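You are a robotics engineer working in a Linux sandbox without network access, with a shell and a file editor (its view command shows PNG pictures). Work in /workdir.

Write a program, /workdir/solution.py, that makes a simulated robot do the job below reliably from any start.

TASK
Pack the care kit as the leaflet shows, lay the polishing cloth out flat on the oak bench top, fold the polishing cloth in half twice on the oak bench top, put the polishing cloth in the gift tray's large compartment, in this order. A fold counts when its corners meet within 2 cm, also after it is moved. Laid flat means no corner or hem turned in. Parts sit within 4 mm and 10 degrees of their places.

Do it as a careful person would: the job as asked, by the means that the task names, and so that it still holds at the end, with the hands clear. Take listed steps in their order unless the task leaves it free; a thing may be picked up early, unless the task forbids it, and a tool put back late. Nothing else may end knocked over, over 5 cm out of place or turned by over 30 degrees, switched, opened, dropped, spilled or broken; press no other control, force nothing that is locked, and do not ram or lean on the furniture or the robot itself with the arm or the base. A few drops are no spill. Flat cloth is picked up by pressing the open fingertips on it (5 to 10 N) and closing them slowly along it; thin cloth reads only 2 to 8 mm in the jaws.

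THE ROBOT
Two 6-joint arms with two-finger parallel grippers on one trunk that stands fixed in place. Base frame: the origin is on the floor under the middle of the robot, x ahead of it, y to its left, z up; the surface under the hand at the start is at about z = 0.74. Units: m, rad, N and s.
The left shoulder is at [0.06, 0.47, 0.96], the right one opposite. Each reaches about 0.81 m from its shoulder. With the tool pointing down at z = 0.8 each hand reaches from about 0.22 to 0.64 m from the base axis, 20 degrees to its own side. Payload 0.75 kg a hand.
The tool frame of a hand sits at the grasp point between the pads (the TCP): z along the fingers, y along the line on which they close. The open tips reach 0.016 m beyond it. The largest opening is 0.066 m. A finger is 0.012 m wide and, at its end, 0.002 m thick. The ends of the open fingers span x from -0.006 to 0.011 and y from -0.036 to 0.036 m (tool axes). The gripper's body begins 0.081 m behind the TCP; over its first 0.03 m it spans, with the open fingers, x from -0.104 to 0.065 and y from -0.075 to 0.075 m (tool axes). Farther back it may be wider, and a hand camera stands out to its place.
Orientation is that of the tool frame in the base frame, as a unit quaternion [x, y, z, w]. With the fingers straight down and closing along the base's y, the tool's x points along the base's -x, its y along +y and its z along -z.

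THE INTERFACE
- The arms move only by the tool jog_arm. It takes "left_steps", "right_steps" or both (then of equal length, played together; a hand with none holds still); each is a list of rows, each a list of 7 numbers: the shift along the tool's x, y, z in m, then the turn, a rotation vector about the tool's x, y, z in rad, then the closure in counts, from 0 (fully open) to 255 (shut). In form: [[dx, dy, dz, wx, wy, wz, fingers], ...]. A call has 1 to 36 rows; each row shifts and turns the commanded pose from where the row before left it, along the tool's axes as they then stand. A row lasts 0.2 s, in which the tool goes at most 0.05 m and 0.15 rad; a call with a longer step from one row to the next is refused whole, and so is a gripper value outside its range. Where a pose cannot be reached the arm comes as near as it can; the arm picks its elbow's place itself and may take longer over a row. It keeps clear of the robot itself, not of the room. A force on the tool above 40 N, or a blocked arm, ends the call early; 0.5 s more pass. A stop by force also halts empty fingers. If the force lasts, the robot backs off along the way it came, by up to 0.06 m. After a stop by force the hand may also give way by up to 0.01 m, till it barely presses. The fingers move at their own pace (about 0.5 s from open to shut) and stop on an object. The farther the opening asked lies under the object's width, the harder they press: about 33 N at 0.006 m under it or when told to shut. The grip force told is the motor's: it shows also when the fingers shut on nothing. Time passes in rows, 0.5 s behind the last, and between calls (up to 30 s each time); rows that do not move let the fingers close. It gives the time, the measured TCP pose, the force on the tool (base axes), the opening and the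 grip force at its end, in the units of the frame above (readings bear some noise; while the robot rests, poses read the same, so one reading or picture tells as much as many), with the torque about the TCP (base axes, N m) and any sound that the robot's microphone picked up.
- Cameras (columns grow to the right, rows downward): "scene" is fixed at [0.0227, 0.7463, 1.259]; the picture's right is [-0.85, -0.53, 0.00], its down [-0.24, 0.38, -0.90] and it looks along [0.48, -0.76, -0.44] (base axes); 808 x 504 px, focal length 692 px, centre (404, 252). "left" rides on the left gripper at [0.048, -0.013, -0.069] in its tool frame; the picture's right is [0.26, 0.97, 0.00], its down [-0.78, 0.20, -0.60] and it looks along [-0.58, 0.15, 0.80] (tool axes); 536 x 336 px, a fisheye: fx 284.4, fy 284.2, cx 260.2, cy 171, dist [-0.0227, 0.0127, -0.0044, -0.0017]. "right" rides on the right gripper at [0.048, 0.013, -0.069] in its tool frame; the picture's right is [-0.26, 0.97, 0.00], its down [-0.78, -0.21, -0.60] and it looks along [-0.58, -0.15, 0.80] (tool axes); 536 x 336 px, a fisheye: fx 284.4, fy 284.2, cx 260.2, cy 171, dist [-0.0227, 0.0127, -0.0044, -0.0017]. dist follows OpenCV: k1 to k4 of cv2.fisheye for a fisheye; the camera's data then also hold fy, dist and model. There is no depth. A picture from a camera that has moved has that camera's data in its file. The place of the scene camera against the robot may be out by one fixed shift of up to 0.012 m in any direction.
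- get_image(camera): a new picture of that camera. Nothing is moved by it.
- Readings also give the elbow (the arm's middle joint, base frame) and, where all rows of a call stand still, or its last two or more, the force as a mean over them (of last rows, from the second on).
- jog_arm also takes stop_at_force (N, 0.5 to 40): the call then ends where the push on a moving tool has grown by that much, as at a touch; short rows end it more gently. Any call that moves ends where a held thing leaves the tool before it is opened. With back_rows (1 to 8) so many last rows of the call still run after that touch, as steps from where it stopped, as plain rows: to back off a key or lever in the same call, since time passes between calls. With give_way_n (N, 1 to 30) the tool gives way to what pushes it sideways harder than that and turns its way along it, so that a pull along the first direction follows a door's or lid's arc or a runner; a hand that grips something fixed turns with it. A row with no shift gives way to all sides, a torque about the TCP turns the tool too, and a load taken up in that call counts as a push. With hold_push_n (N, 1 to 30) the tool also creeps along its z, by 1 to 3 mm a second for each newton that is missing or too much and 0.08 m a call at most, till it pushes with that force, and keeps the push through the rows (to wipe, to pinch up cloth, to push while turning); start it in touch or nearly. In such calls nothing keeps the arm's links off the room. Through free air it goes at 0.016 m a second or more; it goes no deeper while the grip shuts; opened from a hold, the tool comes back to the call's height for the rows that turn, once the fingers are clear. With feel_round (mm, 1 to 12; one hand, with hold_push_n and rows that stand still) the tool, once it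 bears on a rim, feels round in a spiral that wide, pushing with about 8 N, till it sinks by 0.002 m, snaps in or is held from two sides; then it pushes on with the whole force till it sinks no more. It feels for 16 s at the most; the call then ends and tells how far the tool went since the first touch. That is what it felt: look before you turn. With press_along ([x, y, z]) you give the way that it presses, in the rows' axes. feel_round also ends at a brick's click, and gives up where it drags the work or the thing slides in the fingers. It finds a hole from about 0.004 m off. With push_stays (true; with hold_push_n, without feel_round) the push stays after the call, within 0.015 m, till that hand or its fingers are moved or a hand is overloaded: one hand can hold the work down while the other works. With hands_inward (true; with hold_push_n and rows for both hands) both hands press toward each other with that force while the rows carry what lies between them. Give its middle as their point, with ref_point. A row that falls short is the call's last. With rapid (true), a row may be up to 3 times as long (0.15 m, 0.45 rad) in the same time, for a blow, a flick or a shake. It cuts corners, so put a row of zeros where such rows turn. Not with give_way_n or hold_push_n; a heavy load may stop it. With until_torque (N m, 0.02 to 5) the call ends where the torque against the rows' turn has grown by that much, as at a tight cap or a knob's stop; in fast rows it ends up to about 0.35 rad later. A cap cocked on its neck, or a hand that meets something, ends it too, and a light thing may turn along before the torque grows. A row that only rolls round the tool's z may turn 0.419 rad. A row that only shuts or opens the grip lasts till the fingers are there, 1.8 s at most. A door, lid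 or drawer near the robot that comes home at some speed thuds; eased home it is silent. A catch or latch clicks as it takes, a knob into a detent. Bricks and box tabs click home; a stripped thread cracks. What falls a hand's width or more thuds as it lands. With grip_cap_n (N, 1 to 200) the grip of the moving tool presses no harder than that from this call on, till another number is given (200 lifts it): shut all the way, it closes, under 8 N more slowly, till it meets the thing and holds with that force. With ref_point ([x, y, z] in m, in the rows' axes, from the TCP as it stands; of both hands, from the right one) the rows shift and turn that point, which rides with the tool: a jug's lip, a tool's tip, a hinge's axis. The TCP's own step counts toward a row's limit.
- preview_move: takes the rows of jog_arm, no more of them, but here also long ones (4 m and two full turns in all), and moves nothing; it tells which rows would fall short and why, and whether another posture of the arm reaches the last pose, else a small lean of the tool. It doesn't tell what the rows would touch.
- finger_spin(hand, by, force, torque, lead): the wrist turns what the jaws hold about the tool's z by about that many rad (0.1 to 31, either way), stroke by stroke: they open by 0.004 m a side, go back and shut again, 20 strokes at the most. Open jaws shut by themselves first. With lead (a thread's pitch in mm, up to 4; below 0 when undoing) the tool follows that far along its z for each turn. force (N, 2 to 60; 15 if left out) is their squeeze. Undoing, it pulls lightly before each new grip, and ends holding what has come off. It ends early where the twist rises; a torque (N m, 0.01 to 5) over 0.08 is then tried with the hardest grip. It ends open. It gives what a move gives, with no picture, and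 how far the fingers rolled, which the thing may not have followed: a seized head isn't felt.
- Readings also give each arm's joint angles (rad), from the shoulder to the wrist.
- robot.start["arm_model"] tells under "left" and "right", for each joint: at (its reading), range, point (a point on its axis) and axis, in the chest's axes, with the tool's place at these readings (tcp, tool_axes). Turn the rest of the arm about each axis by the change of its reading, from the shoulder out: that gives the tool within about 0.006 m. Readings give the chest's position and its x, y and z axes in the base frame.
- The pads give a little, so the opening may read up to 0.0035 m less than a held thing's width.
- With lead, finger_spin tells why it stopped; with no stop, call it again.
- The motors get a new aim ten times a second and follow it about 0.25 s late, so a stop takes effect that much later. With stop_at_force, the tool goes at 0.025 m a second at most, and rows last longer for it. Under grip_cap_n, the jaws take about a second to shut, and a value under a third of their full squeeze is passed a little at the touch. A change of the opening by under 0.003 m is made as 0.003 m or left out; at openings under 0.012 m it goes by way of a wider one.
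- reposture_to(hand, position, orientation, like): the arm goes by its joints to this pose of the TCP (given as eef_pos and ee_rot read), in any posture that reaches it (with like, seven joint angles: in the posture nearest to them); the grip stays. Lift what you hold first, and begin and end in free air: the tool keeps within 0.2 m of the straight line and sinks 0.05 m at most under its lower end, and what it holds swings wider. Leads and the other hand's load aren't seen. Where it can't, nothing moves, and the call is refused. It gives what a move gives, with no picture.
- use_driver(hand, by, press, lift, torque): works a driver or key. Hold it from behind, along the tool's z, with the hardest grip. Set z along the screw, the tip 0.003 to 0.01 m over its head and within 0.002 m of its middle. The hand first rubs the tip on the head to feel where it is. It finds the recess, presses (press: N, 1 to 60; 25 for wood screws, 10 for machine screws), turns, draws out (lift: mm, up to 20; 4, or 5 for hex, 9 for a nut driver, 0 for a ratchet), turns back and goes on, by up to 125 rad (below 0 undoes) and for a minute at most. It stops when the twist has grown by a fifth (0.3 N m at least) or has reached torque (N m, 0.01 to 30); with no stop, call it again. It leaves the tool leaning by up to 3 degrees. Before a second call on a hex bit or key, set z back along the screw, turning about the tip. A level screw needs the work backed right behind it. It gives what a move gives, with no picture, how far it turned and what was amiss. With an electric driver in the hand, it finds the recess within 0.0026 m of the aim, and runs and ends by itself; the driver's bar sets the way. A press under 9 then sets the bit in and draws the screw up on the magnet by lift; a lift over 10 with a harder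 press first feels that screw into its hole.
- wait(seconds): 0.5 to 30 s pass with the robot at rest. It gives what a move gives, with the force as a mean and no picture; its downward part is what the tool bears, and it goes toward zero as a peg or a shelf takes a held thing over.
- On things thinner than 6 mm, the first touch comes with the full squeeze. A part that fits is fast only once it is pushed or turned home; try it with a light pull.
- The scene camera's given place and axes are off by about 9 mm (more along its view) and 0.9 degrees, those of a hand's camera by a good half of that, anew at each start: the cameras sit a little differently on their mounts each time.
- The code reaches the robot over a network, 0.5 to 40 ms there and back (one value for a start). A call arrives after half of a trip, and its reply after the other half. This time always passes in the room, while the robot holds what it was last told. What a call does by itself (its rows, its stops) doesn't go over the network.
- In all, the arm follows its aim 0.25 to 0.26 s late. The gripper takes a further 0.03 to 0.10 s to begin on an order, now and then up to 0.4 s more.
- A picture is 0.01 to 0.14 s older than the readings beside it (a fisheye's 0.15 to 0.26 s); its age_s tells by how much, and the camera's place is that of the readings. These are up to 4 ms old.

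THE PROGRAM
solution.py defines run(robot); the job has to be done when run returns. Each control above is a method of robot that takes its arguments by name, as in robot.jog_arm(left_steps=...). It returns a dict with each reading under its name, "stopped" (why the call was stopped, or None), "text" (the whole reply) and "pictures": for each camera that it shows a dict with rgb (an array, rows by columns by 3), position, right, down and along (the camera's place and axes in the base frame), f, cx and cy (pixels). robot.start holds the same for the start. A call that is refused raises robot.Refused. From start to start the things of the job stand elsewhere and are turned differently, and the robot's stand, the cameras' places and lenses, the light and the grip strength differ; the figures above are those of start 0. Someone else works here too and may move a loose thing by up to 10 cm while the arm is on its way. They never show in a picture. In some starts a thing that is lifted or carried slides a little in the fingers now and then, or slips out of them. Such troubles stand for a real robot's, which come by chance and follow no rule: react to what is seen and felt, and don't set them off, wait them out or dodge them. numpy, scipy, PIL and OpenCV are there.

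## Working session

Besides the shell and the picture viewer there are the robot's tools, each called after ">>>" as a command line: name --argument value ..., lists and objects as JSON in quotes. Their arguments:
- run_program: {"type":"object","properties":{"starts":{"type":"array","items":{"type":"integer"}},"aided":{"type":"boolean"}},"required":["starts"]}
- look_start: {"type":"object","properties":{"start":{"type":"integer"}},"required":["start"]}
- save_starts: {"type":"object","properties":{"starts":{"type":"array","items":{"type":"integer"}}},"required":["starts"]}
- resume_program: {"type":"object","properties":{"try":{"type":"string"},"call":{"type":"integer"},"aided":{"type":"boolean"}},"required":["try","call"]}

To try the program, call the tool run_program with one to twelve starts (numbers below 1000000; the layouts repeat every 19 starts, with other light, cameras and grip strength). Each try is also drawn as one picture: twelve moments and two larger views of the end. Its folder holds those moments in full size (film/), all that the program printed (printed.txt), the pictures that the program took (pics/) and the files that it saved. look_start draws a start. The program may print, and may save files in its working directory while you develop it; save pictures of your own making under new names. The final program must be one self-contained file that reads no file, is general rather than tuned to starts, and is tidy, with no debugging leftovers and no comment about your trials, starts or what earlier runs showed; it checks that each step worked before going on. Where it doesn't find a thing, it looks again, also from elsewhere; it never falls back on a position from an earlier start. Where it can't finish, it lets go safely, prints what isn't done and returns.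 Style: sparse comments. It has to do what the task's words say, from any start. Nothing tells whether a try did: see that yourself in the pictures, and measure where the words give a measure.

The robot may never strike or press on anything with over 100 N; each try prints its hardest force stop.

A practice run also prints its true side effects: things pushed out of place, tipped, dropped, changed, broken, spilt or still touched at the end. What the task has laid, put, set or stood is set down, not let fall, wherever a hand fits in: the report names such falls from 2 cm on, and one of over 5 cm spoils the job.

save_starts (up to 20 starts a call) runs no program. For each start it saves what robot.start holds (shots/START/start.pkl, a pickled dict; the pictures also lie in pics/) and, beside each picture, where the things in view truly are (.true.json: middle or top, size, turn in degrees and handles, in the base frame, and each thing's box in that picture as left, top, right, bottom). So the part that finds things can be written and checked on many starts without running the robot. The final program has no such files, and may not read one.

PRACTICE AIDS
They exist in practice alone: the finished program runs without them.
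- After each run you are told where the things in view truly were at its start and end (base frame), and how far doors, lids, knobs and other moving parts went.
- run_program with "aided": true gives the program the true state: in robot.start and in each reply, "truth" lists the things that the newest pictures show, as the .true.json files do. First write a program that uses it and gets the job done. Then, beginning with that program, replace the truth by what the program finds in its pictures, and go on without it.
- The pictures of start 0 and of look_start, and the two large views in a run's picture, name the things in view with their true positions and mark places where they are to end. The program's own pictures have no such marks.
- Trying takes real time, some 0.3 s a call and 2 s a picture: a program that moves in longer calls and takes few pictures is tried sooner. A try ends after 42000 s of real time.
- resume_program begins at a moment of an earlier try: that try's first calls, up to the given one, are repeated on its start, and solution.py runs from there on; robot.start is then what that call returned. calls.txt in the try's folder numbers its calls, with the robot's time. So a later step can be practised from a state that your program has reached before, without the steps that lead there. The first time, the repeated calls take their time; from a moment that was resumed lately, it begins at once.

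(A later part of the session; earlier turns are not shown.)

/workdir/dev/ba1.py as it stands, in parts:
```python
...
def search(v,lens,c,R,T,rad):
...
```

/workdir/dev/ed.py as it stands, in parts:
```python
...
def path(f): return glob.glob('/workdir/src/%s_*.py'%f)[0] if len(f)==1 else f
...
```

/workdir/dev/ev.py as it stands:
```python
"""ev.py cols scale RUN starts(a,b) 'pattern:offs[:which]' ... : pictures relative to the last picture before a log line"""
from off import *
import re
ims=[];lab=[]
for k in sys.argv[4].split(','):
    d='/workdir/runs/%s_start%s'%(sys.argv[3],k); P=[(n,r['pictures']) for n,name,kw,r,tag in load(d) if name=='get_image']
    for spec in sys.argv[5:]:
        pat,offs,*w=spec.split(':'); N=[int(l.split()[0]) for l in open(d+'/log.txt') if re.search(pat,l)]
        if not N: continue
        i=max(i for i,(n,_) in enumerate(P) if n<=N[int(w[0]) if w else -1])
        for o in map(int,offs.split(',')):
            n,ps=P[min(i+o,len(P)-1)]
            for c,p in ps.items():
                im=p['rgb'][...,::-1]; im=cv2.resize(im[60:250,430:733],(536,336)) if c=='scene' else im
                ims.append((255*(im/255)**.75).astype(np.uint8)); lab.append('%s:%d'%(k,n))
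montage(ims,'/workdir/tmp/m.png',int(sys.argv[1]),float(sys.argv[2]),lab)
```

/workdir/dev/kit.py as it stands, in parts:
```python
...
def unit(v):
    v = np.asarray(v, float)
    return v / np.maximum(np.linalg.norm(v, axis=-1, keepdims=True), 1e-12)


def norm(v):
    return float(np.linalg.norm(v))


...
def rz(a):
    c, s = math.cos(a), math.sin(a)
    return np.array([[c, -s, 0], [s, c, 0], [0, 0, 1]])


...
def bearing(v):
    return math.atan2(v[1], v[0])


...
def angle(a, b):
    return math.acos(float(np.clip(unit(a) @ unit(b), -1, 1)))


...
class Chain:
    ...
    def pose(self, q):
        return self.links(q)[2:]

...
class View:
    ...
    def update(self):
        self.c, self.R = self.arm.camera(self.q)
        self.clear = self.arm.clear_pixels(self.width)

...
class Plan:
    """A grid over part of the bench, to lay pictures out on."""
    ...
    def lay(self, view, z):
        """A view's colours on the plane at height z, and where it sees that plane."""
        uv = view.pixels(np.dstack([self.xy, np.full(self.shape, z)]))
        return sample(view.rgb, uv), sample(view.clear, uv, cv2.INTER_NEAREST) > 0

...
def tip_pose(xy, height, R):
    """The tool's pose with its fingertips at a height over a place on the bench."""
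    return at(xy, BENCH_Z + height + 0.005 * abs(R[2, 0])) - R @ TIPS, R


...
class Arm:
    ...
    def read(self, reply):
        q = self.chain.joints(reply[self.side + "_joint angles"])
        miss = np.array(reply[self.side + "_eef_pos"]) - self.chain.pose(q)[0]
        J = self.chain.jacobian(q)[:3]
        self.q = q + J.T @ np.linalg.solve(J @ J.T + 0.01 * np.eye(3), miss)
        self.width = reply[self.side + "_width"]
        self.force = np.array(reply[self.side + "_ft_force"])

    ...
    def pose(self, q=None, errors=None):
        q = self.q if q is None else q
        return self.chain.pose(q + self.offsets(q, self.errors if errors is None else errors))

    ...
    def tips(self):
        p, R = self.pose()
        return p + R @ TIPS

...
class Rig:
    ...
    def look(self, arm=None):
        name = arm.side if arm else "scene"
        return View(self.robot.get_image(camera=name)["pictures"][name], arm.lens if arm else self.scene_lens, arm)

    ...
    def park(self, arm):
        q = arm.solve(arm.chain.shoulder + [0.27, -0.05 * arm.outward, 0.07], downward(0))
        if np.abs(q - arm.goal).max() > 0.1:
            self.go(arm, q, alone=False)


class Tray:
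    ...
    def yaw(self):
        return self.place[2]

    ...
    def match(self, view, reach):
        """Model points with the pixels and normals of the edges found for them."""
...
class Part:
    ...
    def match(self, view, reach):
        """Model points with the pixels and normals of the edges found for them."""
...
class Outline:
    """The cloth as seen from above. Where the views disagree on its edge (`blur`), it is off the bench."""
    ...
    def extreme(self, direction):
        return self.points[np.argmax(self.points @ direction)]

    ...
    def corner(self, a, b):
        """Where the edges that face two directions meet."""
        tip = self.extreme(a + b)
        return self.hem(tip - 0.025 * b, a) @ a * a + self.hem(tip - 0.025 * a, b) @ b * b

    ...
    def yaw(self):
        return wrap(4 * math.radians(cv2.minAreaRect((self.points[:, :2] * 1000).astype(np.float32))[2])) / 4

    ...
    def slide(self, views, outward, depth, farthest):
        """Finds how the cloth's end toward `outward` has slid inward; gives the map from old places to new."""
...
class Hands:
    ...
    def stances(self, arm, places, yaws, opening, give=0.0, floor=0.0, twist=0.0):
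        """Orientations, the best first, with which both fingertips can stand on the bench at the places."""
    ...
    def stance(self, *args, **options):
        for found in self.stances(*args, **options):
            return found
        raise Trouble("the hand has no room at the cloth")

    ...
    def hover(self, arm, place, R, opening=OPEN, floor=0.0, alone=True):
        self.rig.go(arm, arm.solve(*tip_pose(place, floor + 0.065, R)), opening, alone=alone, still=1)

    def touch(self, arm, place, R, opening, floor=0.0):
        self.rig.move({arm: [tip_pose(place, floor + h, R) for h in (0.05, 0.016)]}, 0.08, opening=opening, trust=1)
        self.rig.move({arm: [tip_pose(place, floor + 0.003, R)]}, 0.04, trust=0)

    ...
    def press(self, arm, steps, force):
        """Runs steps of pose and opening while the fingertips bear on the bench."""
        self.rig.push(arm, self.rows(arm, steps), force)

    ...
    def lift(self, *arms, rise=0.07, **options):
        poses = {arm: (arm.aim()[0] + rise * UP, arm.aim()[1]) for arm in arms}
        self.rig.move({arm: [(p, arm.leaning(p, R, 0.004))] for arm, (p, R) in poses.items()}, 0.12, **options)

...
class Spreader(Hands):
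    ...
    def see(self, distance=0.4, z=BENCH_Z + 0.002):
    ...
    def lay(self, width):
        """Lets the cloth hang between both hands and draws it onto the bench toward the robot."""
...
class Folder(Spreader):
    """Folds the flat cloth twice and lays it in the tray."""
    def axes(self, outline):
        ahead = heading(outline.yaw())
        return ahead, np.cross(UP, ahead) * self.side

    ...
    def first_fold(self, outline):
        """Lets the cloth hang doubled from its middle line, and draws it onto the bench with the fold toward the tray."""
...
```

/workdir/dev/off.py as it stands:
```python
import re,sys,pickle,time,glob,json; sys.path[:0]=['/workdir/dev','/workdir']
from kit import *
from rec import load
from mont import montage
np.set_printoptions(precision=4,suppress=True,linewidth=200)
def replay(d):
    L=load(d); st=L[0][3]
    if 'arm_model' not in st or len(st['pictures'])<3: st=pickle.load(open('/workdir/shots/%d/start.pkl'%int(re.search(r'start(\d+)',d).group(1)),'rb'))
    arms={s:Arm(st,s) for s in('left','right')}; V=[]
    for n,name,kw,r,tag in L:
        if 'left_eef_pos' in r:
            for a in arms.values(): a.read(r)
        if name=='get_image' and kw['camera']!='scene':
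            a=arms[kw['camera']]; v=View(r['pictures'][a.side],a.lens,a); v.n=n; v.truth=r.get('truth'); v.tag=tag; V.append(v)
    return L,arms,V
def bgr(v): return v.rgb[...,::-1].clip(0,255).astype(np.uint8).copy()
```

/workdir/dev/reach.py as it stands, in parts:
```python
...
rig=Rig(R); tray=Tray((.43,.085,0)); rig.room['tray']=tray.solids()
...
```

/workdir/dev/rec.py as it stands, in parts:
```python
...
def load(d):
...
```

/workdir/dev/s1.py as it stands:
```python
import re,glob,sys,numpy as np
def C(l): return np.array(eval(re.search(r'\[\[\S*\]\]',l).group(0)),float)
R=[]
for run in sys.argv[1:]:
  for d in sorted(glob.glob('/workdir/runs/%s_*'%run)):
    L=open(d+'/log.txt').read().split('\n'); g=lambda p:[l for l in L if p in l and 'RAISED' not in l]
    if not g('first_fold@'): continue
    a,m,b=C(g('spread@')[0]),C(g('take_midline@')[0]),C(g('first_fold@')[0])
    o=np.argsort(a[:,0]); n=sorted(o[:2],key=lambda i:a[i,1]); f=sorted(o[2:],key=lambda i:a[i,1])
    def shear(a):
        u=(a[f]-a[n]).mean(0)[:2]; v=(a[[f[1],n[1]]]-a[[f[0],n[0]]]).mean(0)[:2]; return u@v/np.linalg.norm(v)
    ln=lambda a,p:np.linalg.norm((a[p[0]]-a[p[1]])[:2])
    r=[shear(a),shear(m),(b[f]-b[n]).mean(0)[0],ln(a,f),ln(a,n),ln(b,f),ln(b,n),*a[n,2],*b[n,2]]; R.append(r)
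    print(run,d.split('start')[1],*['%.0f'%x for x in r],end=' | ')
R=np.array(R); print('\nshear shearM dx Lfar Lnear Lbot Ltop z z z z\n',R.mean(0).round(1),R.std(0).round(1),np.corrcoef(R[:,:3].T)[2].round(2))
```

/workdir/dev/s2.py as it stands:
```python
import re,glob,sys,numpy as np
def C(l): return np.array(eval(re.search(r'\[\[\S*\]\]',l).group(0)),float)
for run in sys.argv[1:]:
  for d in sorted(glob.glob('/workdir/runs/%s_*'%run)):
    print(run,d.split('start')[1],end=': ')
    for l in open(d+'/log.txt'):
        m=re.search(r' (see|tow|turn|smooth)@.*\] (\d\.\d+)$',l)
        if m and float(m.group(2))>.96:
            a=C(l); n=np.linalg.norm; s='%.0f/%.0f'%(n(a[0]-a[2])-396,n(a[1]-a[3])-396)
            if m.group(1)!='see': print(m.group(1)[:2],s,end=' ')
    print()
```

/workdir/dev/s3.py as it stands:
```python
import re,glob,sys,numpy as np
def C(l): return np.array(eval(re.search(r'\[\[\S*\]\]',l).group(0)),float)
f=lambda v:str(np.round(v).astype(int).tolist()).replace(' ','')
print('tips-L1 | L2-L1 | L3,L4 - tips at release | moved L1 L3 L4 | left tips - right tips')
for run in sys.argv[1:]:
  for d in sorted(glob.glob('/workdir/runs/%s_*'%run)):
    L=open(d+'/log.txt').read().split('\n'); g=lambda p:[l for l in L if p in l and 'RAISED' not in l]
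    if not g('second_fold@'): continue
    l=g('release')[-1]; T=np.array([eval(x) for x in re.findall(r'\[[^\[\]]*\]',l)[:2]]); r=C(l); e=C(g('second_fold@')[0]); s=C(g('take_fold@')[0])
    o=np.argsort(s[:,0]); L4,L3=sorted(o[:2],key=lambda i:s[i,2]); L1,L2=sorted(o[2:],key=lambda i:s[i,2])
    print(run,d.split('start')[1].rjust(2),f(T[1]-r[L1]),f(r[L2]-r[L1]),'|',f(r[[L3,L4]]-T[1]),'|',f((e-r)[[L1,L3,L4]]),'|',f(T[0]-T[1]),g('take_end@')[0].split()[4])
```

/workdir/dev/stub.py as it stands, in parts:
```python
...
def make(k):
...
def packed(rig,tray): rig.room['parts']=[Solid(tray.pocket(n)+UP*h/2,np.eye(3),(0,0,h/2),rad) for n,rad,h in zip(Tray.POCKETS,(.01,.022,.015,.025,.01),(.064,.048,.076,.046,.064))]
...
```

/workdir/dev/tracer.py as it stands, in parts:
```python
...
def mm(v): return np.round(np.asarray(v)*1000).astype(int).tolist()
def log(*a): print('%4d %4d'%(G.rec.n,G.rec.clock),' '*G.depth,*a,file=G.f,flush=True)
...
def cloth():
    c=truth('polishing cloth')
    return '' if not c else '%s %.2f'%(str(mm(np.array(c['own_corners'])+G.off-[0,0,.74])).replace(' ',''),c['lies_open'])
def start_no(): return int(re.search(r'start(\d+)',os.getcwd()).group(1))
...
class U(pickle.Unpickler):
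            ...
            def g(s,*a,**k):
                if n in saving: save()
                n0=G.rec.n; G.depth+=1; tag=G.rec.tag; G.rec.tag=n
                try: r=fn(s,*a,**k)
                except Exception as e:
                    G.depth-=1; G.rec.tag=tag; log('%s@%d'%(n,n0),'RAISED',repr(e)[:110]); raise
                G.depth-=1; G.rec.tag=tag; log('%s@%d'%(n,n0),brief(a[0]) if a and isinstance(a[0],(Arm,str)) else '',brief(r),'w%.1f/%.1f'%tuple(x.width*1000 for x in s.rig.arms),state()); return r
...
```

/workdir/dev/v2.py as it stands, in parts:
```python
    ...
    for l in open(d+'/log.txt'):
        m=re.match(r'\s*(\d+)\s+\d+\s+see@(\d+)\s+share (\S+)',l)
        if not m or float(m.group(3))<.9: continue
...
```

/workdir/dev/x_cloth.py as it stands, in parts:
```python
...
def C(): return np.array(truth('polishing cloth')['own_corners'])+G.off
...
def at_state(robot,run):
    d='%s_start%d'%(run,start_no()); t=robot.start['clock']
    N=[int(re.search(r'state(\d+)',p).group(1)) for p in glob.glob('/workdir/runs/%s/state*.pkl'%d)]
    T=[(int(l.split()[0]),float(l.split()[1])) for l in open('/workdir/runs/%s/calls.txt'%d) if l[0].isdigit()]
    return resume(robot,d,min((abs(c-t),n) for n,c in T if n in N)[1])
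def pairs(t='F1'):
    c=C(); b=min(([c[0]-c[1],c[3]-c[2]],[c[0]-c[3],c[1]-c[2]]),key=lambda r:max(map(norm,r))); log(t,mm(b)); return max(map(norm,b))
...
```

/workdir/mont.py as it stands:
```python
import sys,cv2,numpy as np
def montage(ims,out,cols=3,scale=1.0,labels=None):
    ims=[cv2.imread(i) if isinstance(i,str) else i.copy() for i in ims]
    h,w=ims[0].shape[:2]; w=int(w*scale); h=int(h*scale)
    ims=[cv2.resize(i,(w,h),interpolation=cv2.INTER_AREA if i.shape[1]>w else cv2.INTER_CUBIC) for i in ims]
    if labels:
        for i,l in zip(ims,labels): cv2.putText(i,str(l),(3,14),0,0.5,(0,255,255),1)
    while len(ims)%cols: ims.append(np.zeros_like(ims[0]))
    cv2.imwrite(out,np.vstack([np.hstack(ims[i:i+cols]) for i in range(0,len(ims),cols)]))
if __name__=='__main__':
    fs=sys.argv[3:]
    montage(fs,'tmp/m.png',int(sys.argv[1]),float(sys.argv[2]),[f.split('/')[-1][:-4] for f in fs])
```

View /workdir/tmp/m.png

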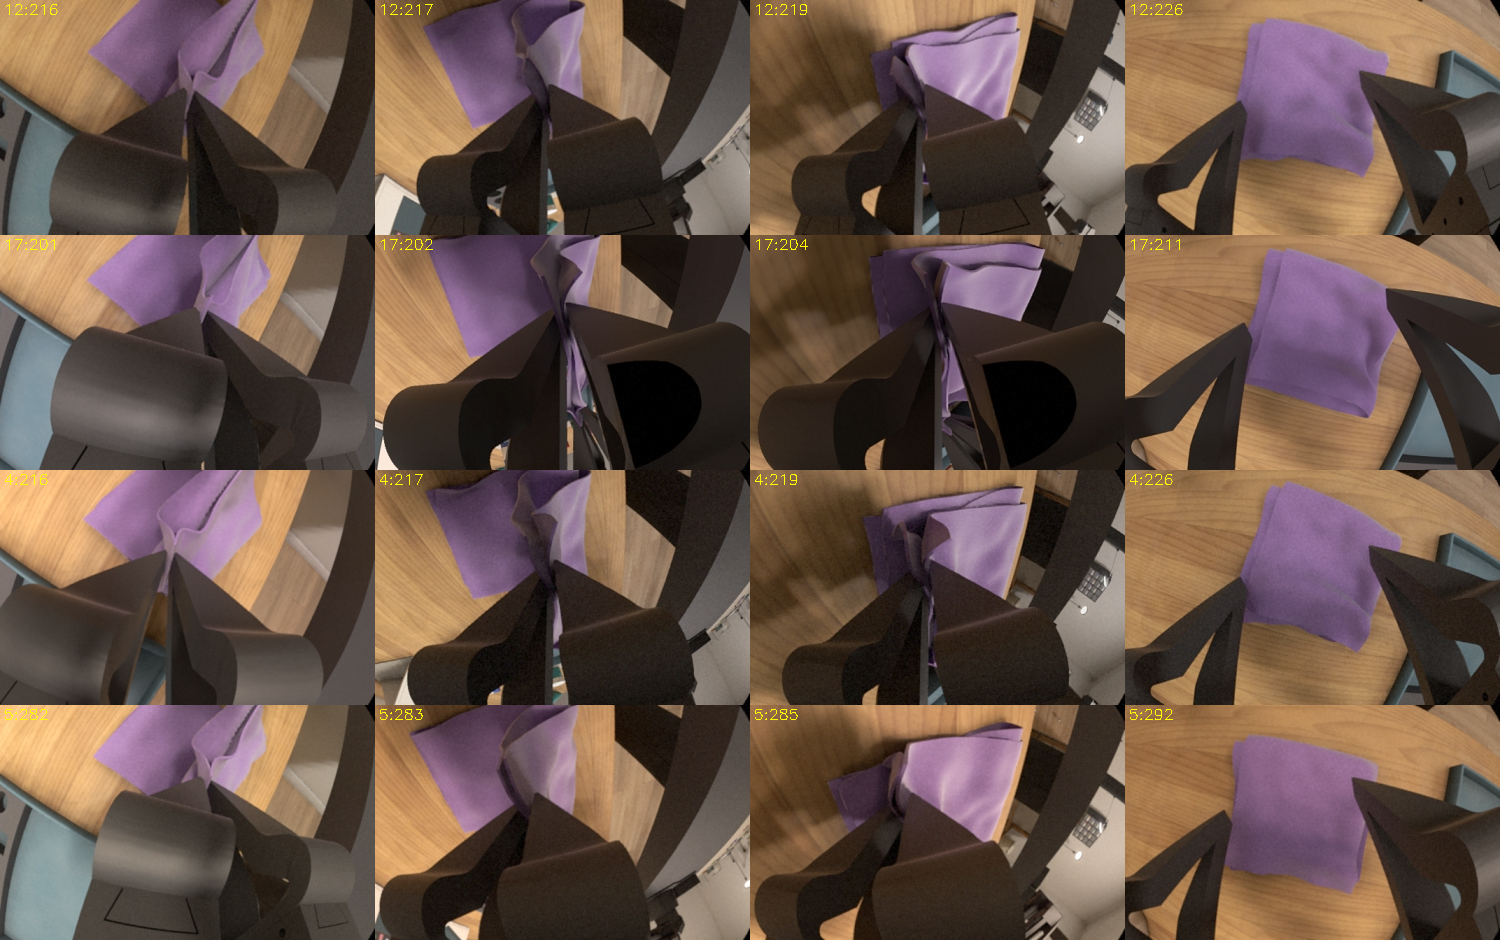

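```bash
cd /workdir; for s in 0 6 12 13 7; do echo -n "$s: "; grep -h " pinch " runs/102_start$s/log.txt | awk '$1>50{printf "%s %s %s %s %s%s%s; ",$1,substr($4,1,1),$5,$6,$7,$8,$9}'; echo; done; grep -B8 "201  388     stopped" runs/102_start13/log.txt | cut -c1-140; cd dev; python3 ev.py 5 .56 102 0,6,12 'pinch left:-1,0:0' 'pinch right:-1,0:1' 'side_by_side:-1:0'
```

```text
0: 96 l True 2.6 [-16,14,0]; 102 r True 2.5 [3,-26,12]; 148 l True 2.3 [-16,11,-4]; 154 r True 2.9 [-9,-28,-4]; 198 l True 2.2 [-8,18,11]; 204 r True 2.3 [4,-23,22]; 244 r True 1.8 [-83,69,12]; 
6: 74 l True 2.7 [-9,17,3]; 80 r True 1.6 [-23,-8,3]; 127 l True 2.7 [2,-4,-7]; 133 r True 2.0 [0,-13,10]; 155 r True 2.0 [-29,-35,-21]; 230 l True 2.7 [32,-6,-3]; 236 r True 2.3 [8,-26,-11]; 257 r True 2.7 [-7,-27,17]; 
12: 91 l False 0.0 [-19,8,-9]; 122 l True 2.2 [-11,13,1]; 128 r True 2.3 [2,-19,8]; 
13: 74 l True 2.0 [-13,12,1]; 80 r False 0.0 [3,-26,-17]; 89 r True 2.3 [10,-15,12]; 228 l True 2.0 [1,15,11]; 234 r True 2.0 [-6,6,2]; 
7: 114 l True 1.9 [-13,9,-4]; 120 r True 2.2 [0,9,8]; 
 158  310  first_fold@141   w24.6/25.0 [[545,-197,1],[267,-163,5],[258,-147,8],[522,-196,12]] 0.51
 167  327  see@158  share 0.47 c[409, -115] short 86  w24.6/65.9 [[545,-197,1],[267,-163,5],[258,-147,8],[522,-196,12]] 0.51
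 167  327  F1 [[23, -1, -11], [9, -16, -3]]
 172  336   turn@167   w24.6/65.9 [[617,-233,1],[336,-232,5],[325,-217,8],[594,-235,12]] 0.50
 178  344   see@172  share 0.49 c[468, -168] short 82  w24.6/65.9 [[617,-233,1],[336,-232,5],[325,-217,8],[594,-235,12]] 0.50
 184  358    take_fold@179 left 0.010 w2.7/65.9 [[617,-233,1],[343,-246,5],[329,-232,7],[594,-235,12]] 0.49
 191  372   take_end@178  0.010 w1.6/1.6 [[615,-231,1],[336,-248,5],[331,-236,22],[593,-234,12]] 0.47
 199  385   release [433, -119, 25] [430, -197, 16] [[455,-232,1],[270,-78,3],[438,-192,26],[416,-229,12]] 0.34
 201  388     stopped an arm has not got to its goal
```

View /workdir/tmp/m.png

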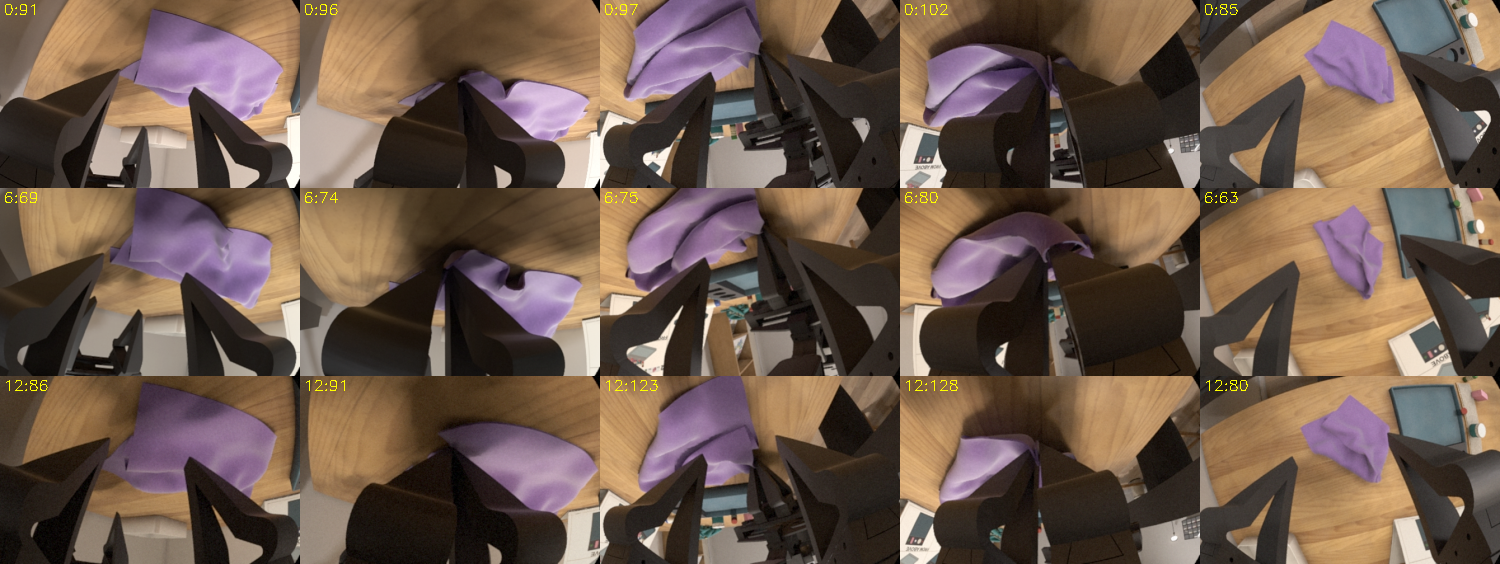

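```bash
cd /workdir/dev; cat > v3.py <<'E'
from off import *
import re,tracer
ims=[];lab=[];R=[]
for d in sorted(glob.glob('/workdir/runs/10[02]_*')):
    lines=open(d+'/log.txt').read().split('\n'); I=[i for i,l in enumerate(lines) if 'spread@' in l and 'RAISED' not in l]
    if not I: continue
    L,arms,V=replay(d)
    ctx=tracer.U(open(sorted(glob.glob(d+'/state*.pkl'),key=len)[-1],'rb')).load(); f=ctx[0]['f']
    for x in f.rig.arms: arms[x.side].errors=x.errors
    m=re.match(r'\s*(\d+)\s+\d+\s+see@(\d+)',lines[I[0]-1]); vs=[v for v in V if int(m.group(2))<v.n<=int(m.group(1))]
    for v in vs: v.update()
    o=Outline(vs); P=(o.points-o.centre)@rz(o.yaw()); s=[]; w=[]
    for ax in (0,1):
        for sg in (1,-1):
            k=(P[:,ax]*sg>.11)&(abs(P[:,1-ax])<.1); c=np.polyfit(P[k,1-ax],P[k,ax],1); s.append(c[0]*280); w.append(abs(c[1])*1000)
    F=eval([l for l in lines if ' F1 ' in l][0].split('F1')[1]); R.append((sum(s)/2,(F[0][0]+F[1][0])/2,w[0]+w[1],w[2]+w[3]))
    plan=Plan(o.centre[:2]-.16,o.centre[:2]+.16,.00107); im=np.zeros(plan.shape+(3,))
    for v in vs+[vs[1]]: c,k=plan.lay(v,.742); im[k]=c[k]
    ims.append(np.ascontiguousarray((255*(im.clip(0,210)/210)**1.3)[...,::-1].astype(np.uint8).transpose(1,0,2)[::-1,::-1])); lab.append('%s %.0f %.0f'%(d.split('start')[1],*R[-1][:2]))
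R=np.array(R); print(R.mean(0),R.std(0),np.corrcoef(R.T)[0,1],np.polyfit(R[:,0],R[:,1],1)); k=np.argsort(-R[:,1])[[0,1,2,3,-1]]
montage([ims[i] for i in k],'/workdir/tmp/m.png',5,1,[lab[i] for i in k])
E
python3 v3.py
```

```text
[ -4.5954   5.2895 269.4906 269.6242] [2.6927 4.572  1.8726 1.0875] -0.1671275299866328 [-0.2838  3.9854]
```

View /workdir/tmp/m.png

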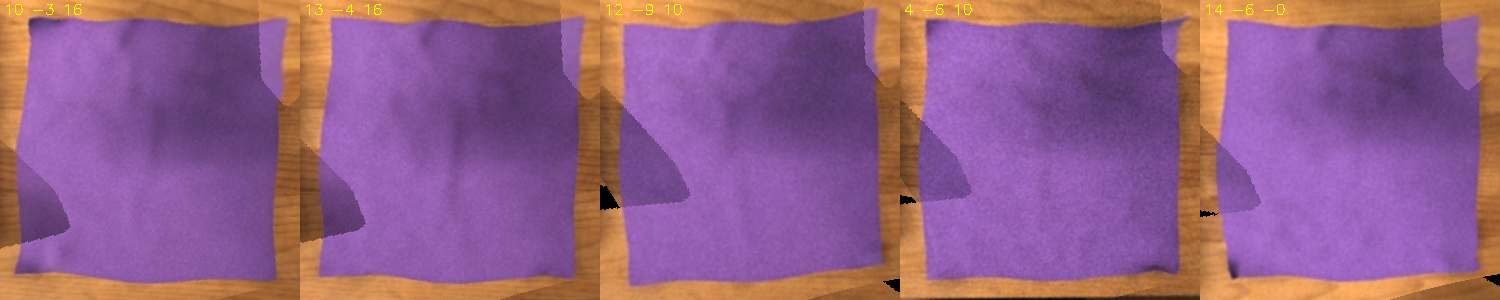

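```bash
cd /workdir/dev; cat > mk.py <<'E'
"""mk.py file : solution.py = head of x_cloth.py + file"""
import sys
open('/workdir/solution.py','w').write(open('/workdir/dev/x_cloth.py').read().split('#MAIN')[0]+open(sys.argv[1]).read())
E
cat > x_r.py <<'E'
def meas(t):
    c=C(); log(t,'diag',mm([norm(c[0]-c[2])-.396,norm(c[1]-c[3])-.396]),'sides',mm([norm(c[i]-c[i-1]) for i in range(4)]),'z',mm(c[:,2]-.74))
def stretch(f,o,a,b,way,length,force):
    h,m=f.helper,f.main
    Rh=f.stance(h,[a],[bearing(f.out)],.012,.4); Rm=f.stance(m,[b,b+length*way],[bearing(f.out),0],.012,.4)
    f.rig.park(m); f.hover(h,a,Rh,.012); f.hover(m,b,Rm,.012,alone=False)
    f.touch(h,a,Rh,.012); f.press(h,[(h.aim(),.012)]*5,8)
    f.touch(m,b,Rm,.012); f.press(m,[(tip_pose(b+t*way,.003,Rm),.012) for t in np.r_[0,0,0,np.linspace(0,length,int(length/.006)+2),length]],force)
    f.rig.look(m); meas(' taut'); f.lift(m); f.lift(h,trust=1); o=f.see(); meas(' after'); return o
@guarded
def run(robot):
    f=at_state(robot,'102')['f']; o=f.see(); meas('start')
    A,O=f.AHEAD,f.out; w=unit(O-A)
    o=stretch(f,o,o.extreme(-w)+.035*w,o.extreme(w)-.04*w,w,.012,3)
    o=stretch(f,o,o.extreme(-w)+.035*w,o.extreme(w)-.05*w,w,.03,3)
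    o=stretch(f,o,o.extreme(-w)+.025*w,o.extreme(w)-.07*w,w,.075,1.5)
    f.first_fold(o); f.see(.25); pairs()
E
python3 mk.py x_r.py; grep "see@" ../runs/102_start13/log.txt | sed -n 6,9p | cut -c1-60
```

```text
 115  219   see@107  share 0.92 c[459, -203] short 15  w29.6
 128  242   see@120  share 0.93 c[460, -202] short 11  w29.6
 141  264   see@133  share 0.94 c[409, -195] short 12  w29.6
 167  327  see@158  share 0.47 c[409, -115] short 86  w24.6/
```

>>> resume_program --try "102_start13" --call 133 --aided true

```text
start 13: the program ran to its end; ended at 264 s after 8 calls; force stops 0; side effects: care basket was pushed out of place; picture: runs/103_start13/film.png
truly, at the start (base frame, m): silver dip jar middle [0.489, 0.235, 0.772], turned 81.0 degrees; gem wash bottle middle [0.398, 0.267, 0.786], turned -148.0 degrees; rouge stick middle [0.336, 0.341, 0.75], turned 180.0 degrees; polish stick middle [0.285, 0.35, 0.75], turned 6.0 degrees; buffing block middle [0.326, 0.265, 0.771], turned -90.0 degrees; polishing cloth middle [0.705, -0.418, 0.759], its own corners [[0.786, -0.319, 0.781], [0.607, -0.347, 0.745], [0.616, -0.507, 0.745], [0.795, -0.469, 0.747]], 40% lying open; oak bench top top [0.645, 0.085, 0.74], turned -90.0 degrees; gift tray's large compartment top [0.396, 0.085, 0.745], turned -90.0 degrees; gift tray middle [0.43, 0.085, 0.753], turned -90.0 degrees; care goods board middle [0.44, 0.265, 0.744], turned -90.0 degrees
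truly, at the end (base frame, m): silver dip jar middle [0.489, 0.235, 0.772], turned 81.0 degrees; gem wash bottle middle [0.398, 0.267, 0.786], turned -148.0 degrees; rouge stick middle [0.336, 0.341, 0.75], turned 180.0 degrees; polish stick middle [0.285, 0.35, 0.75], turned 6.0 degrees; buffing block middle [0.326, 0.265, 0.771], turned -90.0 degrees; polishing cloth middle [0.408, -0.195, 0.742], its own corners [[0.55, -0.339, 0.741], [0.551, -0.066, 0.741], [0.275, -0.056, 0.747], [0.272, -0.323, 0.751]], 99% lying open; oak bench top top [0.645, 0.085, 0.74], turned -90.0 degrees; gift tray's large compartment top [0.396, 0.085, 0.745], turned -90.0 degrees; care goods board middle [0.44, 0.265, 0.744], turned -90.0 degrees; gift tray middle [0.43, 0.085, 0.753], turned -90.0 degrees; teal t-shirt middle [0.627, 0.63, 0.766], its own corners (two of the hem, then the upper outer ends) [[0.604, 0.685, 0.746], [0.651, 0.66, 0.742], [0.593, 0.621, 0.741], [0.773, 0.632, 0.747]], the middle of its top edge [0.665, 0.591, 0.742], 20% lying open
```

```bash
cd /workdir; grep -E "diag|F1|EXC|stopped" runs/103_*/log.txt | cut -c1-200
```

```text
 141  264  start diag [-1, -17] sides [279, 273, 276, 267] z [1, 1, 7, 11]
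 141  264  EXC Trouble('the hand has no room at the cloth') [('run', 49), ('stretch', 40), ('stance', 1729)]
```

```bash
cd /workdir/dev; sed -i "s/o=f.see(); meas('start')/o=f.see(); meas('start'); del f.rig.room['parts']/; s/\[a\],\[bearing(f.out)\]/[a],[-.85]/" x_r.py; python3 mk.py x_r.py
```

```text
(no output)
```

>>> resume_program --try "102_start13" --call 133 --aided true

```text
start 13: the program ran to its end; ended at 264 s after 8 calls; force stops 0; side effects: care basket was pushed out of place; picture: runs/104_start13/film.png
truly, at the start (base frame, m): silver dip jar middle [0.489, 0.235, 0.772], turned 81.0 degrees; gem wash bottle middle [0.398, 0.267, 0.786], turned -148.0 degrees; rouge stick middle [0.336, 0.341, 0.75], turned 180.0 degrees; polish stick middle [0.285, 0.35, 0.75], turned 6.0 degrees; buffing block middle [0.326, 0.265, 0.771], turned -90.0 degrees; polishing cloth middle [0.705, -0.418, 0.759], its own corners [[0.786, -0.319, 0.781], [0.607, -0.347, 0.745], [0.616, -0.507, 0.745], [0.795, -0.469, 0.747]], 40% lying open; oak bench top top [0.645, 0.085, 0.74], turned -90.0 degrees; gift tray's large compartment top [0.396, 0.085, 0.745], turned -90.0 degrees; gift tray middle [0.43, 0.085, 0.753], turned -90.0 degrees; care goods board middle [0.44, 0.265, 0.744], turned -90.0 degrees
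truly, at the end (base frame, m): silver dip jar middle [0.489, 0.235, 0.772], turned 81.0 degrees; gem wash bottle middle [0.398, 0.267, 0.786], turned -148.0 degrees; rouge stick middle [0.336, 0.341, 0.75], turned 180.0 degrees; polish stick middle [0.285, 0.35, 0.75], turned 6.0 degrees; buffing block middle [0.326, 0.265, 0.771], turned -90.0 degrees; polishing cloth middle [0.408, -0.195, 0.742], its own corners [[0.55, -0.339, 0.741], [0.551, -0.066, 0.741], [0.275, -0.056, 0.747], [0.272, -0.323, 0.751]], 99% lying open; oak bench top top [0.645, 0.085, 0.74], turned -90.0 degrees; gift tray's large compartment top [0.396, 0.085, 0.745], turned -90.0 degrees; care goods board middle [0.44, 0.265, 0.744], turned -90.0 degrees; gift tray middle [0.43, 0.085, 0.753], turned -90.0 degrees; teal t-shirt middle [0.627, 0.63, 0.766], its own corners (two of the hem, then the upper outer ends) [[0.604, 0.685, 0.746], [0.651, 0.66, 0.742], [0.593, 0.621, 0.741], [0.773, 0.632, 0.747]], the middle of its top edge [0.665, 0.591, 0.742], 20% lying open
```

```bash
cd /workdir; grep -E "diag|F1|EXC|stopped" runs/104_*/log.txt | cut -c1-200
```

```text
 141  264  start diag [-1, -17] sides [279, 273, 276, 267] z [1, 1, 7, 11]
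 141  264  EXC Trouble('the hand has no room at the cloth') [('run', 49), ('stretch', 40), ('stance', 1729)]
```

```bash
cd /workdir/dev; cat > /tmp/t.py <<'E'
import sys; sys.path[:0]=['/workdir/dev']
from stub import *
rig,tray,bench,basket=make(13); packed(rig,tray); f=Folder(rig,tray,bench,basket,-1); del rig.room['basket']
for x in np.arange(.53,.27,-.03):
    print('%.2f'%x,end=' ')
    for y in np.arange(-.06,-.27,-.03):
        p=np.array([x,y,0]); R=next(f.stances(f.helper,[p],[bearing(p-f.helper.chain.shoulder)],.012,.6),None)
        print('  - ' if R is None else '%4.1f'%angle(R[:,2],-UP),end='')
    print()
E
python3 /tmp/t.py
```

```text
0.53   -   -   -   -   -   -   -   - 
0.50   -   -   -   -   -   -   -   - 
0.47   -  0.6  -   -   -   -   -   - 
0.44  0.4 0.5  -   -   -   -   -   - 
0.41  0.3 0.4 0.6 0.7  -   -   -   - 
0.38  0.2 0.3 0.5 0.6 0.9  -   -   - 
0.35  0.1 0.3 0.4 0.5 0.7  -   -   - 
0.32  0.1 0.2 0.3 0.5 0.7 0.9  -   - 
0.29  0.0 0.1 0.3 0.4 0.6 0.8  -   - 
```

```bash
cd /workdir/dev; sed -i "s/o.extreme(-w)+.0[23]5\*w/np.array([.465,-.09,0])/" x_r.py; python3 mk.py x_r.py
```

```text
(no output)
```

>>> resume_program --try "102_start13" --call 133 --aided true

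```text
start 13: the program ran to its end; ended at 451 s after 93 calls; force stops 0; side effects: care basket was pushed out of place; picture: runs/105_start13/film.png
truly, at the start (base frame, m): silver dip jar middle [0.489, 0.235, 0.772], turned 81.0 degrees; gem wash bottle middle [0.398, 0.267, 0.786], turned -148.0 degrees; rouge stick middle [0.336, 0.341, 0.75], turned 180.0 degrees; polish stick middle [0.285, 0.35, 0.75], turned 6.0 degrees; buffing block middle [0.326, 0.265, 0.771], turned -90.0 degrees; polishing cloth middle [0.705, -0.418, 0.759], its own corners [[0.786, -0.319, 0.781], [0.607, -0.347, 0.745], [0.616, -0.507, 0.745], [0.795, -0.469, 0.747]], 40% lying open; oak bench top top [0.645, 0.085, 0.74], turned -90.0 degrees; gift tray's large compartment top [0.396, 0.085, 0.745], turned -90.0 degrees; gift tray middle [0.43, 0.085, 0.753], turned -90.0 degrees; care goods board middle [0.44, 0.265, 0.744], turned -90.0 degrees
truly, at the end (base frame, m): silver dip jar middle [0.489, 0.235, 0.772], turned 81.0 degrees; gem wash bottle middle [0.398, 0.267, 0.786], turned -148.0 degrees; rouge stick middle [0.336, 0.341, 0.75], turned 180.0 degrees; polish stick middle [0.285, 0.35, 0.75], turned 6.0 degrees; buffing block middle [0.326, 0.265, 0.771], turned -90.0 degrees; polishing cloth middle [0.407, -0.132, 0.744], its own corners [[0.555, -0.201, 0.741], [0.276, -0.201, 0.745], [0.264, -0.177, 0.748], [0.533, -0.204, 0.752]], 52% lying open; oak bench top top [0.645, 0.085, 0.74], turned -90.0 degrees; gift tray's large compartment top [0.396, 0.085, 0.745], turned -90.0 degrees; gift tray middle [0.43, 0.085, 0.753], turned -90.0 degrees; care goods board middle [0.44, 0.265, 0.744], turned -90.0 degrees; teal t-shirt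 middle [0.627, 0.63, 0.766], its own corners (two of the hem, then the upper outer ends) [[0.604, 0.685, 0.746], [0.651, 0.66, 0.742], [0.593, 0.621, 0.741], [0.773, 0.632, 0.747]], the middle of its top edge [0.665, 0.591, 0.742], 20% lying open
```

```bash
cd /workdir; grep -E "diag|F1|EXC|stopped" runs/105_*/log.txt | cut -c1-200
```

```text
 141  264  start diag [-1, -17] sides [279, 273, 276, 267] z [1, 1, 7, 11]
 151  284   taut diag [-2, -18] sides [279, 273, 271, 269] z [1, 1, 8, 12]
 160  303   after diag [-1, -17] sides [280, 274, 272, 269] z [1, 1, 7, 11]
 170  324   taut diag [-2, -7] sides [281, 276, 277, 272] z [1, 1, 7, 11]
 179  342   after diag [-5, -11] sides [278, 277, 275, 267] z [1, 1, 7, 11]
 189  365   taut diag [-60, 4] sides [274, 244, 268, 258] z [1, 1, 6, 11]
 200  388   after diag [-30, -7] sides [267, 272, 270, 259] z [1, 1, 6, 10]
 226  451  F1 [[22, 3, -11], [12, -24, -3]]
```

```bash
cd /workdir/dev; cat > s4.py <<'E'
from off import *
import tracer
from tracer import mm
def C(l): return np.array(eval(re.search(r'\[\[\S*\]\]',l).group(0)),float)
print('per hand (L,R): touch-mid, asym after pinch (far-near), loop, tilt deg, width | at release, final')
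X=[]
for d in sorted(sum((glob.glob('/workdir/runs/%s_*'%r) for r in sys.argv[1:]),[])):
    lines=open(d+'/log.txt').read().split('\n'); g=lambda p:[l for l in lines if p in l and 'RAISED' not in l]
    if not g('first_fold@'): continue
    f=tracer.U(open(sorted(glob.glob(d+'/state*.pkl'),key=len)[-1],'rb')).load()[0]['f']
    i=lines.index(g('take_midline@')[0]); a=C([l for l in lines[:i] if 'see@' in l][-1]); m,r,b=C(lines[i]),C(g('release')[0]),C(g('first_fold@')[0]); n1=int(lines[i].split()[0])
    o=np.argsort(a[:,0]); n=sorted(o[:2],key=lambda i:-a[i,1]); fa=sorted(o[2:],key=lambda i:-a[i,1]); T={}
    for k,name,kw,rep,tag in load(d):
        if 'left_eef_pos' in rep and k in (n1-4,n1):
            for x in f.rig.arms: x.read(rep)
            T[k]=[(x.tips()*1000,x.pose()[1],x.width*1000) for x in f.rig.arms]
    row=[[T[n1-4][j][0][0]-(a[fa[j],0]+a[n[j],0])/2,m[fa[j],0]+m[n[j],0]-2*T[n1][j][0][0],(a-m)[fa[j],0]-(a-m)[n[j],0],math.degrees(T[n1-4][j][1][2,1]),T[n1][j][2],r[n[j],1]-r[fa[j],1],b[n[j],1]-b[fa[j],1]] for j in (0,1)]; X+=row
    print(d.split('/')[-1].replace('start',''),*[' '.join('%3.0f'%v for v in x)+' |' for x in row],'dx %.0f'%(b[fa]-b[n]).mean(0)[0])
print(np.corrcoef(np.array(X).T)[-1].round(2),np.std(X,0).round(1))
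E
python3 s4.py 100 102 105
```

```text
per hand (L,R): touch-mid, asym after pinch (far-near), loop, tilt deg, width | at release, final
100_0   1  -1  29   0   2  -2  -2 |   4  -2  42   0   3   2   2 | dx 2
100_10  -3  19  29   0   3  27  28 | -10  19  36  -0   3  -1  -1 | dx 16
100_11   7  -5  33   1   2  -2  -3 |  -2   8  37  -0   3  -2  -2 | dx 4
100_14   2  -2  34   0   2   2   2 |  -3   4  36  -0   2   0   0 | dx -0
100_15   0  -7  34   0   2   1   2 |  -2   6  35   0   2  -3  -3 | dx 4
100_16   3  -3  33   0   2  -1  -2 |   0   9  38   0   2   2   1 | dx 0
100_2   6 -11  52   0   2 -10 -11 |  -7   8  42  -0   2  -2  -2 | dx 0
100_3   2  -1  33   0   2  -9  -9 |  -6   7  36  -1   2  -6  -6 | dx 5
100_4  -0  -0  30   0   2   0   0 |   1   5  38   0   2  -5  -5 | dx 8
100_9   4  -5  31   1   2  -9  -9 |   3  -1  38   0   2  -2  -2 | dx 4
102_1   9  -4  29  -0   2  -2  -3 |   0   9  38  -0   3   1   2 | dx 4
102_10   1   2  30   1   2  -1  -1 |  -8  19  38   0   2  -1  -2 | dx 4
102_12   2  -7  33  -0   2  -1   0 |  -3  11  37  -0   2   0  -1 | dx 10
102_13  -1  14  48   0   2  17  16 |  -4   7  39  -0   2   1   1 | dx 16
102_17   5  -5  59   0   2 -10 -10 |  -8   9  39  -0   2   1   1 | dx 4
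102_4   2 -12  31   0   2  -3  -3 |   3   3  38   0   2  -1  -2 | dx 10
102_5   1   2  30   0   2   1   0 | -11  13  35  -1   2  -1   0 | dx 2
102_7  -0   1  32  -0   3  -2  -2 |  -2  11  38   0   2  -5  -6 | dx 5
102_8  -2   0  31   0   2   1   0 |  -5  11  38  -0   2  -5  -6 | dx 6
105_13  -3  25  25   0   2  24  24 |  -1   2  28   0   2  -4  -3 | dx 17
[-0.24  0.56 -0.29  0.04  0.17  1.    1.  ] [4.5 8.4 6.4 0.3 0.3 7.3 7.5]
```

```bash
cd /workdir/dev; cat > s5.py <<'E'
"""s5.py RUNS: F2 far corner: estimate - truth, and its motion till release"""
from off import *
import tracer
from tracer import mm
for d in sorted(sum((glob.glob('/workdir/runs/%s_*'%r) for r in sys.argv[1:]),[])):
    lines=open(d+'/log.txt').read().split('\n'); g=lambda p:[l for l in lines if p in l and 'RAISED' not in l]
    if not g('second_fold@'): continue
    L,arms,V=replay(d); ctx=tracer.U(open(sorted(glob.glob(d+'/state*.pkl'),key=len)[-1],'rb')).load(); f=ctx[0]['f']; off=ctx[1]
    for x in f.rig.arms: arms[x.side].errors=x.errors
    i=lines.index(g('take_end@')[0]); m=re.match(r'\s*(\d+)\s+\d+\s+see@(\d+)',[l for l in lines[:i] if 'see@' in l][-1]); n0=int(lines[i].split()[0])
    vs=[v for v in V if int(m.group(2))<v.n<=int(m.group(1))]; W=[v for v in V if v.n>n0 and v.tag=='second_fold']
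    for v in vs+W: v.update()
    T=lambda v:np.array([t for t in v.truth if t['name']=='polishing cloth'][0]['own_corners'])+off
    o=Outline(vs); a,b=f.axes(o); c=o.corner(a,b); t=T(vs[-1]); k=min(np.argsort(t[:,0])[2:],key=lambda i:t[i,2]); s='%s %s'%(d.split('/')[-1].replace('start',''),mm((c-t[k])[:2]))
    for j in range(0,len(W),2):
        try: e=mm((o.slide(W[j:j+2],a,.07,.23)(c)-T(W[j])[k])[:2])
        except Trouble: e='?'
        s+=' |%s mv%s'%(e,mm((T(W[-1])[k]-T(W[j])[k])[:2]))
    print(s.replace(', ',','))
E
python3 s5.py 100 102
```

```text
100_0 [-5,2] |[-1,1] mv[1,1] |[-3,3] mv[1,1] |[-5,6] mv[0,0]
100_10 [-11,-5] |[-8,3] mv[-15,-2] |[-6,2] mv[0,-1] |[-7,9] mv[0,0]
100_11 [-6,-3] |[-1,2] mv[1,4] |[0,4] mv[4,4] |[-6,4] mv[0,0]
100_14 [-2,-2] |[-1,0] mv[-11,0] |[3,1] mv[-1,-1] |[0,6] mv[0,0]
100_15 [-4,-4] |[-3,0] mv[-6,0] |[2,2] mv[-1,0] |[-3,4] mv[0,0]
100_16 [-6,-2] |[-4,-1] mv[-4,0] |[-1,3] mv[1,0] |? mv[0,0]
100_3 [-5,-11] |[-5,-12] mv[1,0] |[-7,-12] mv[3,1] |[-5,-6] mv[0,0]
100_4 [-3,-7] |[-1,-6] mv[-2,0] |[0,-3] mv[1,1] |[-4,-5] mv[0,0]
100_9 [-4,-3] |[0,-1] mv[-9,2] |[3,1] mv[0,2] |[-3,1] mv[0,0]
102_1 [-3,0] |[0,2] mv[-6,0] |[0,2] mv[0,0] |[-4,8] mv[0,0]
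102_10 [-8,-9] |[-5,-6] mv[-6,-1] |[-5,-6] mv[-4,-1] |[-6,1] mv[0,0]
102_12 [-4,-1] |[-1,0] mv[-4,1] |[3,2] mv[0,1] |[1,3] mv[0,0]
102_17 [-6,-1] |[-4,-1] mv[-11,-1] |[0,0] mv[0,0] |? mv[0,0]
102_4 [-4,-1] |[3,4] mv[-7,1] |[2,5] mv[0,0] |[0,1] mv[0,0]
102_5 [-6,-4] |[-7,-3] mv[1,2] |[-4,-2] mv[4,3] |[-5,3] mv[0,0]
102_7 [-3,-9] |[-2,-9] mv[-1,2] |[-3,-10] mv[2,3] |[-28,-3] mv[0,0]
102_8 [-6,-7] |[-5,-8] mv[-4,0] |[-3,-8] mv[0,0] |[-23,-2] mv[0,0]
```

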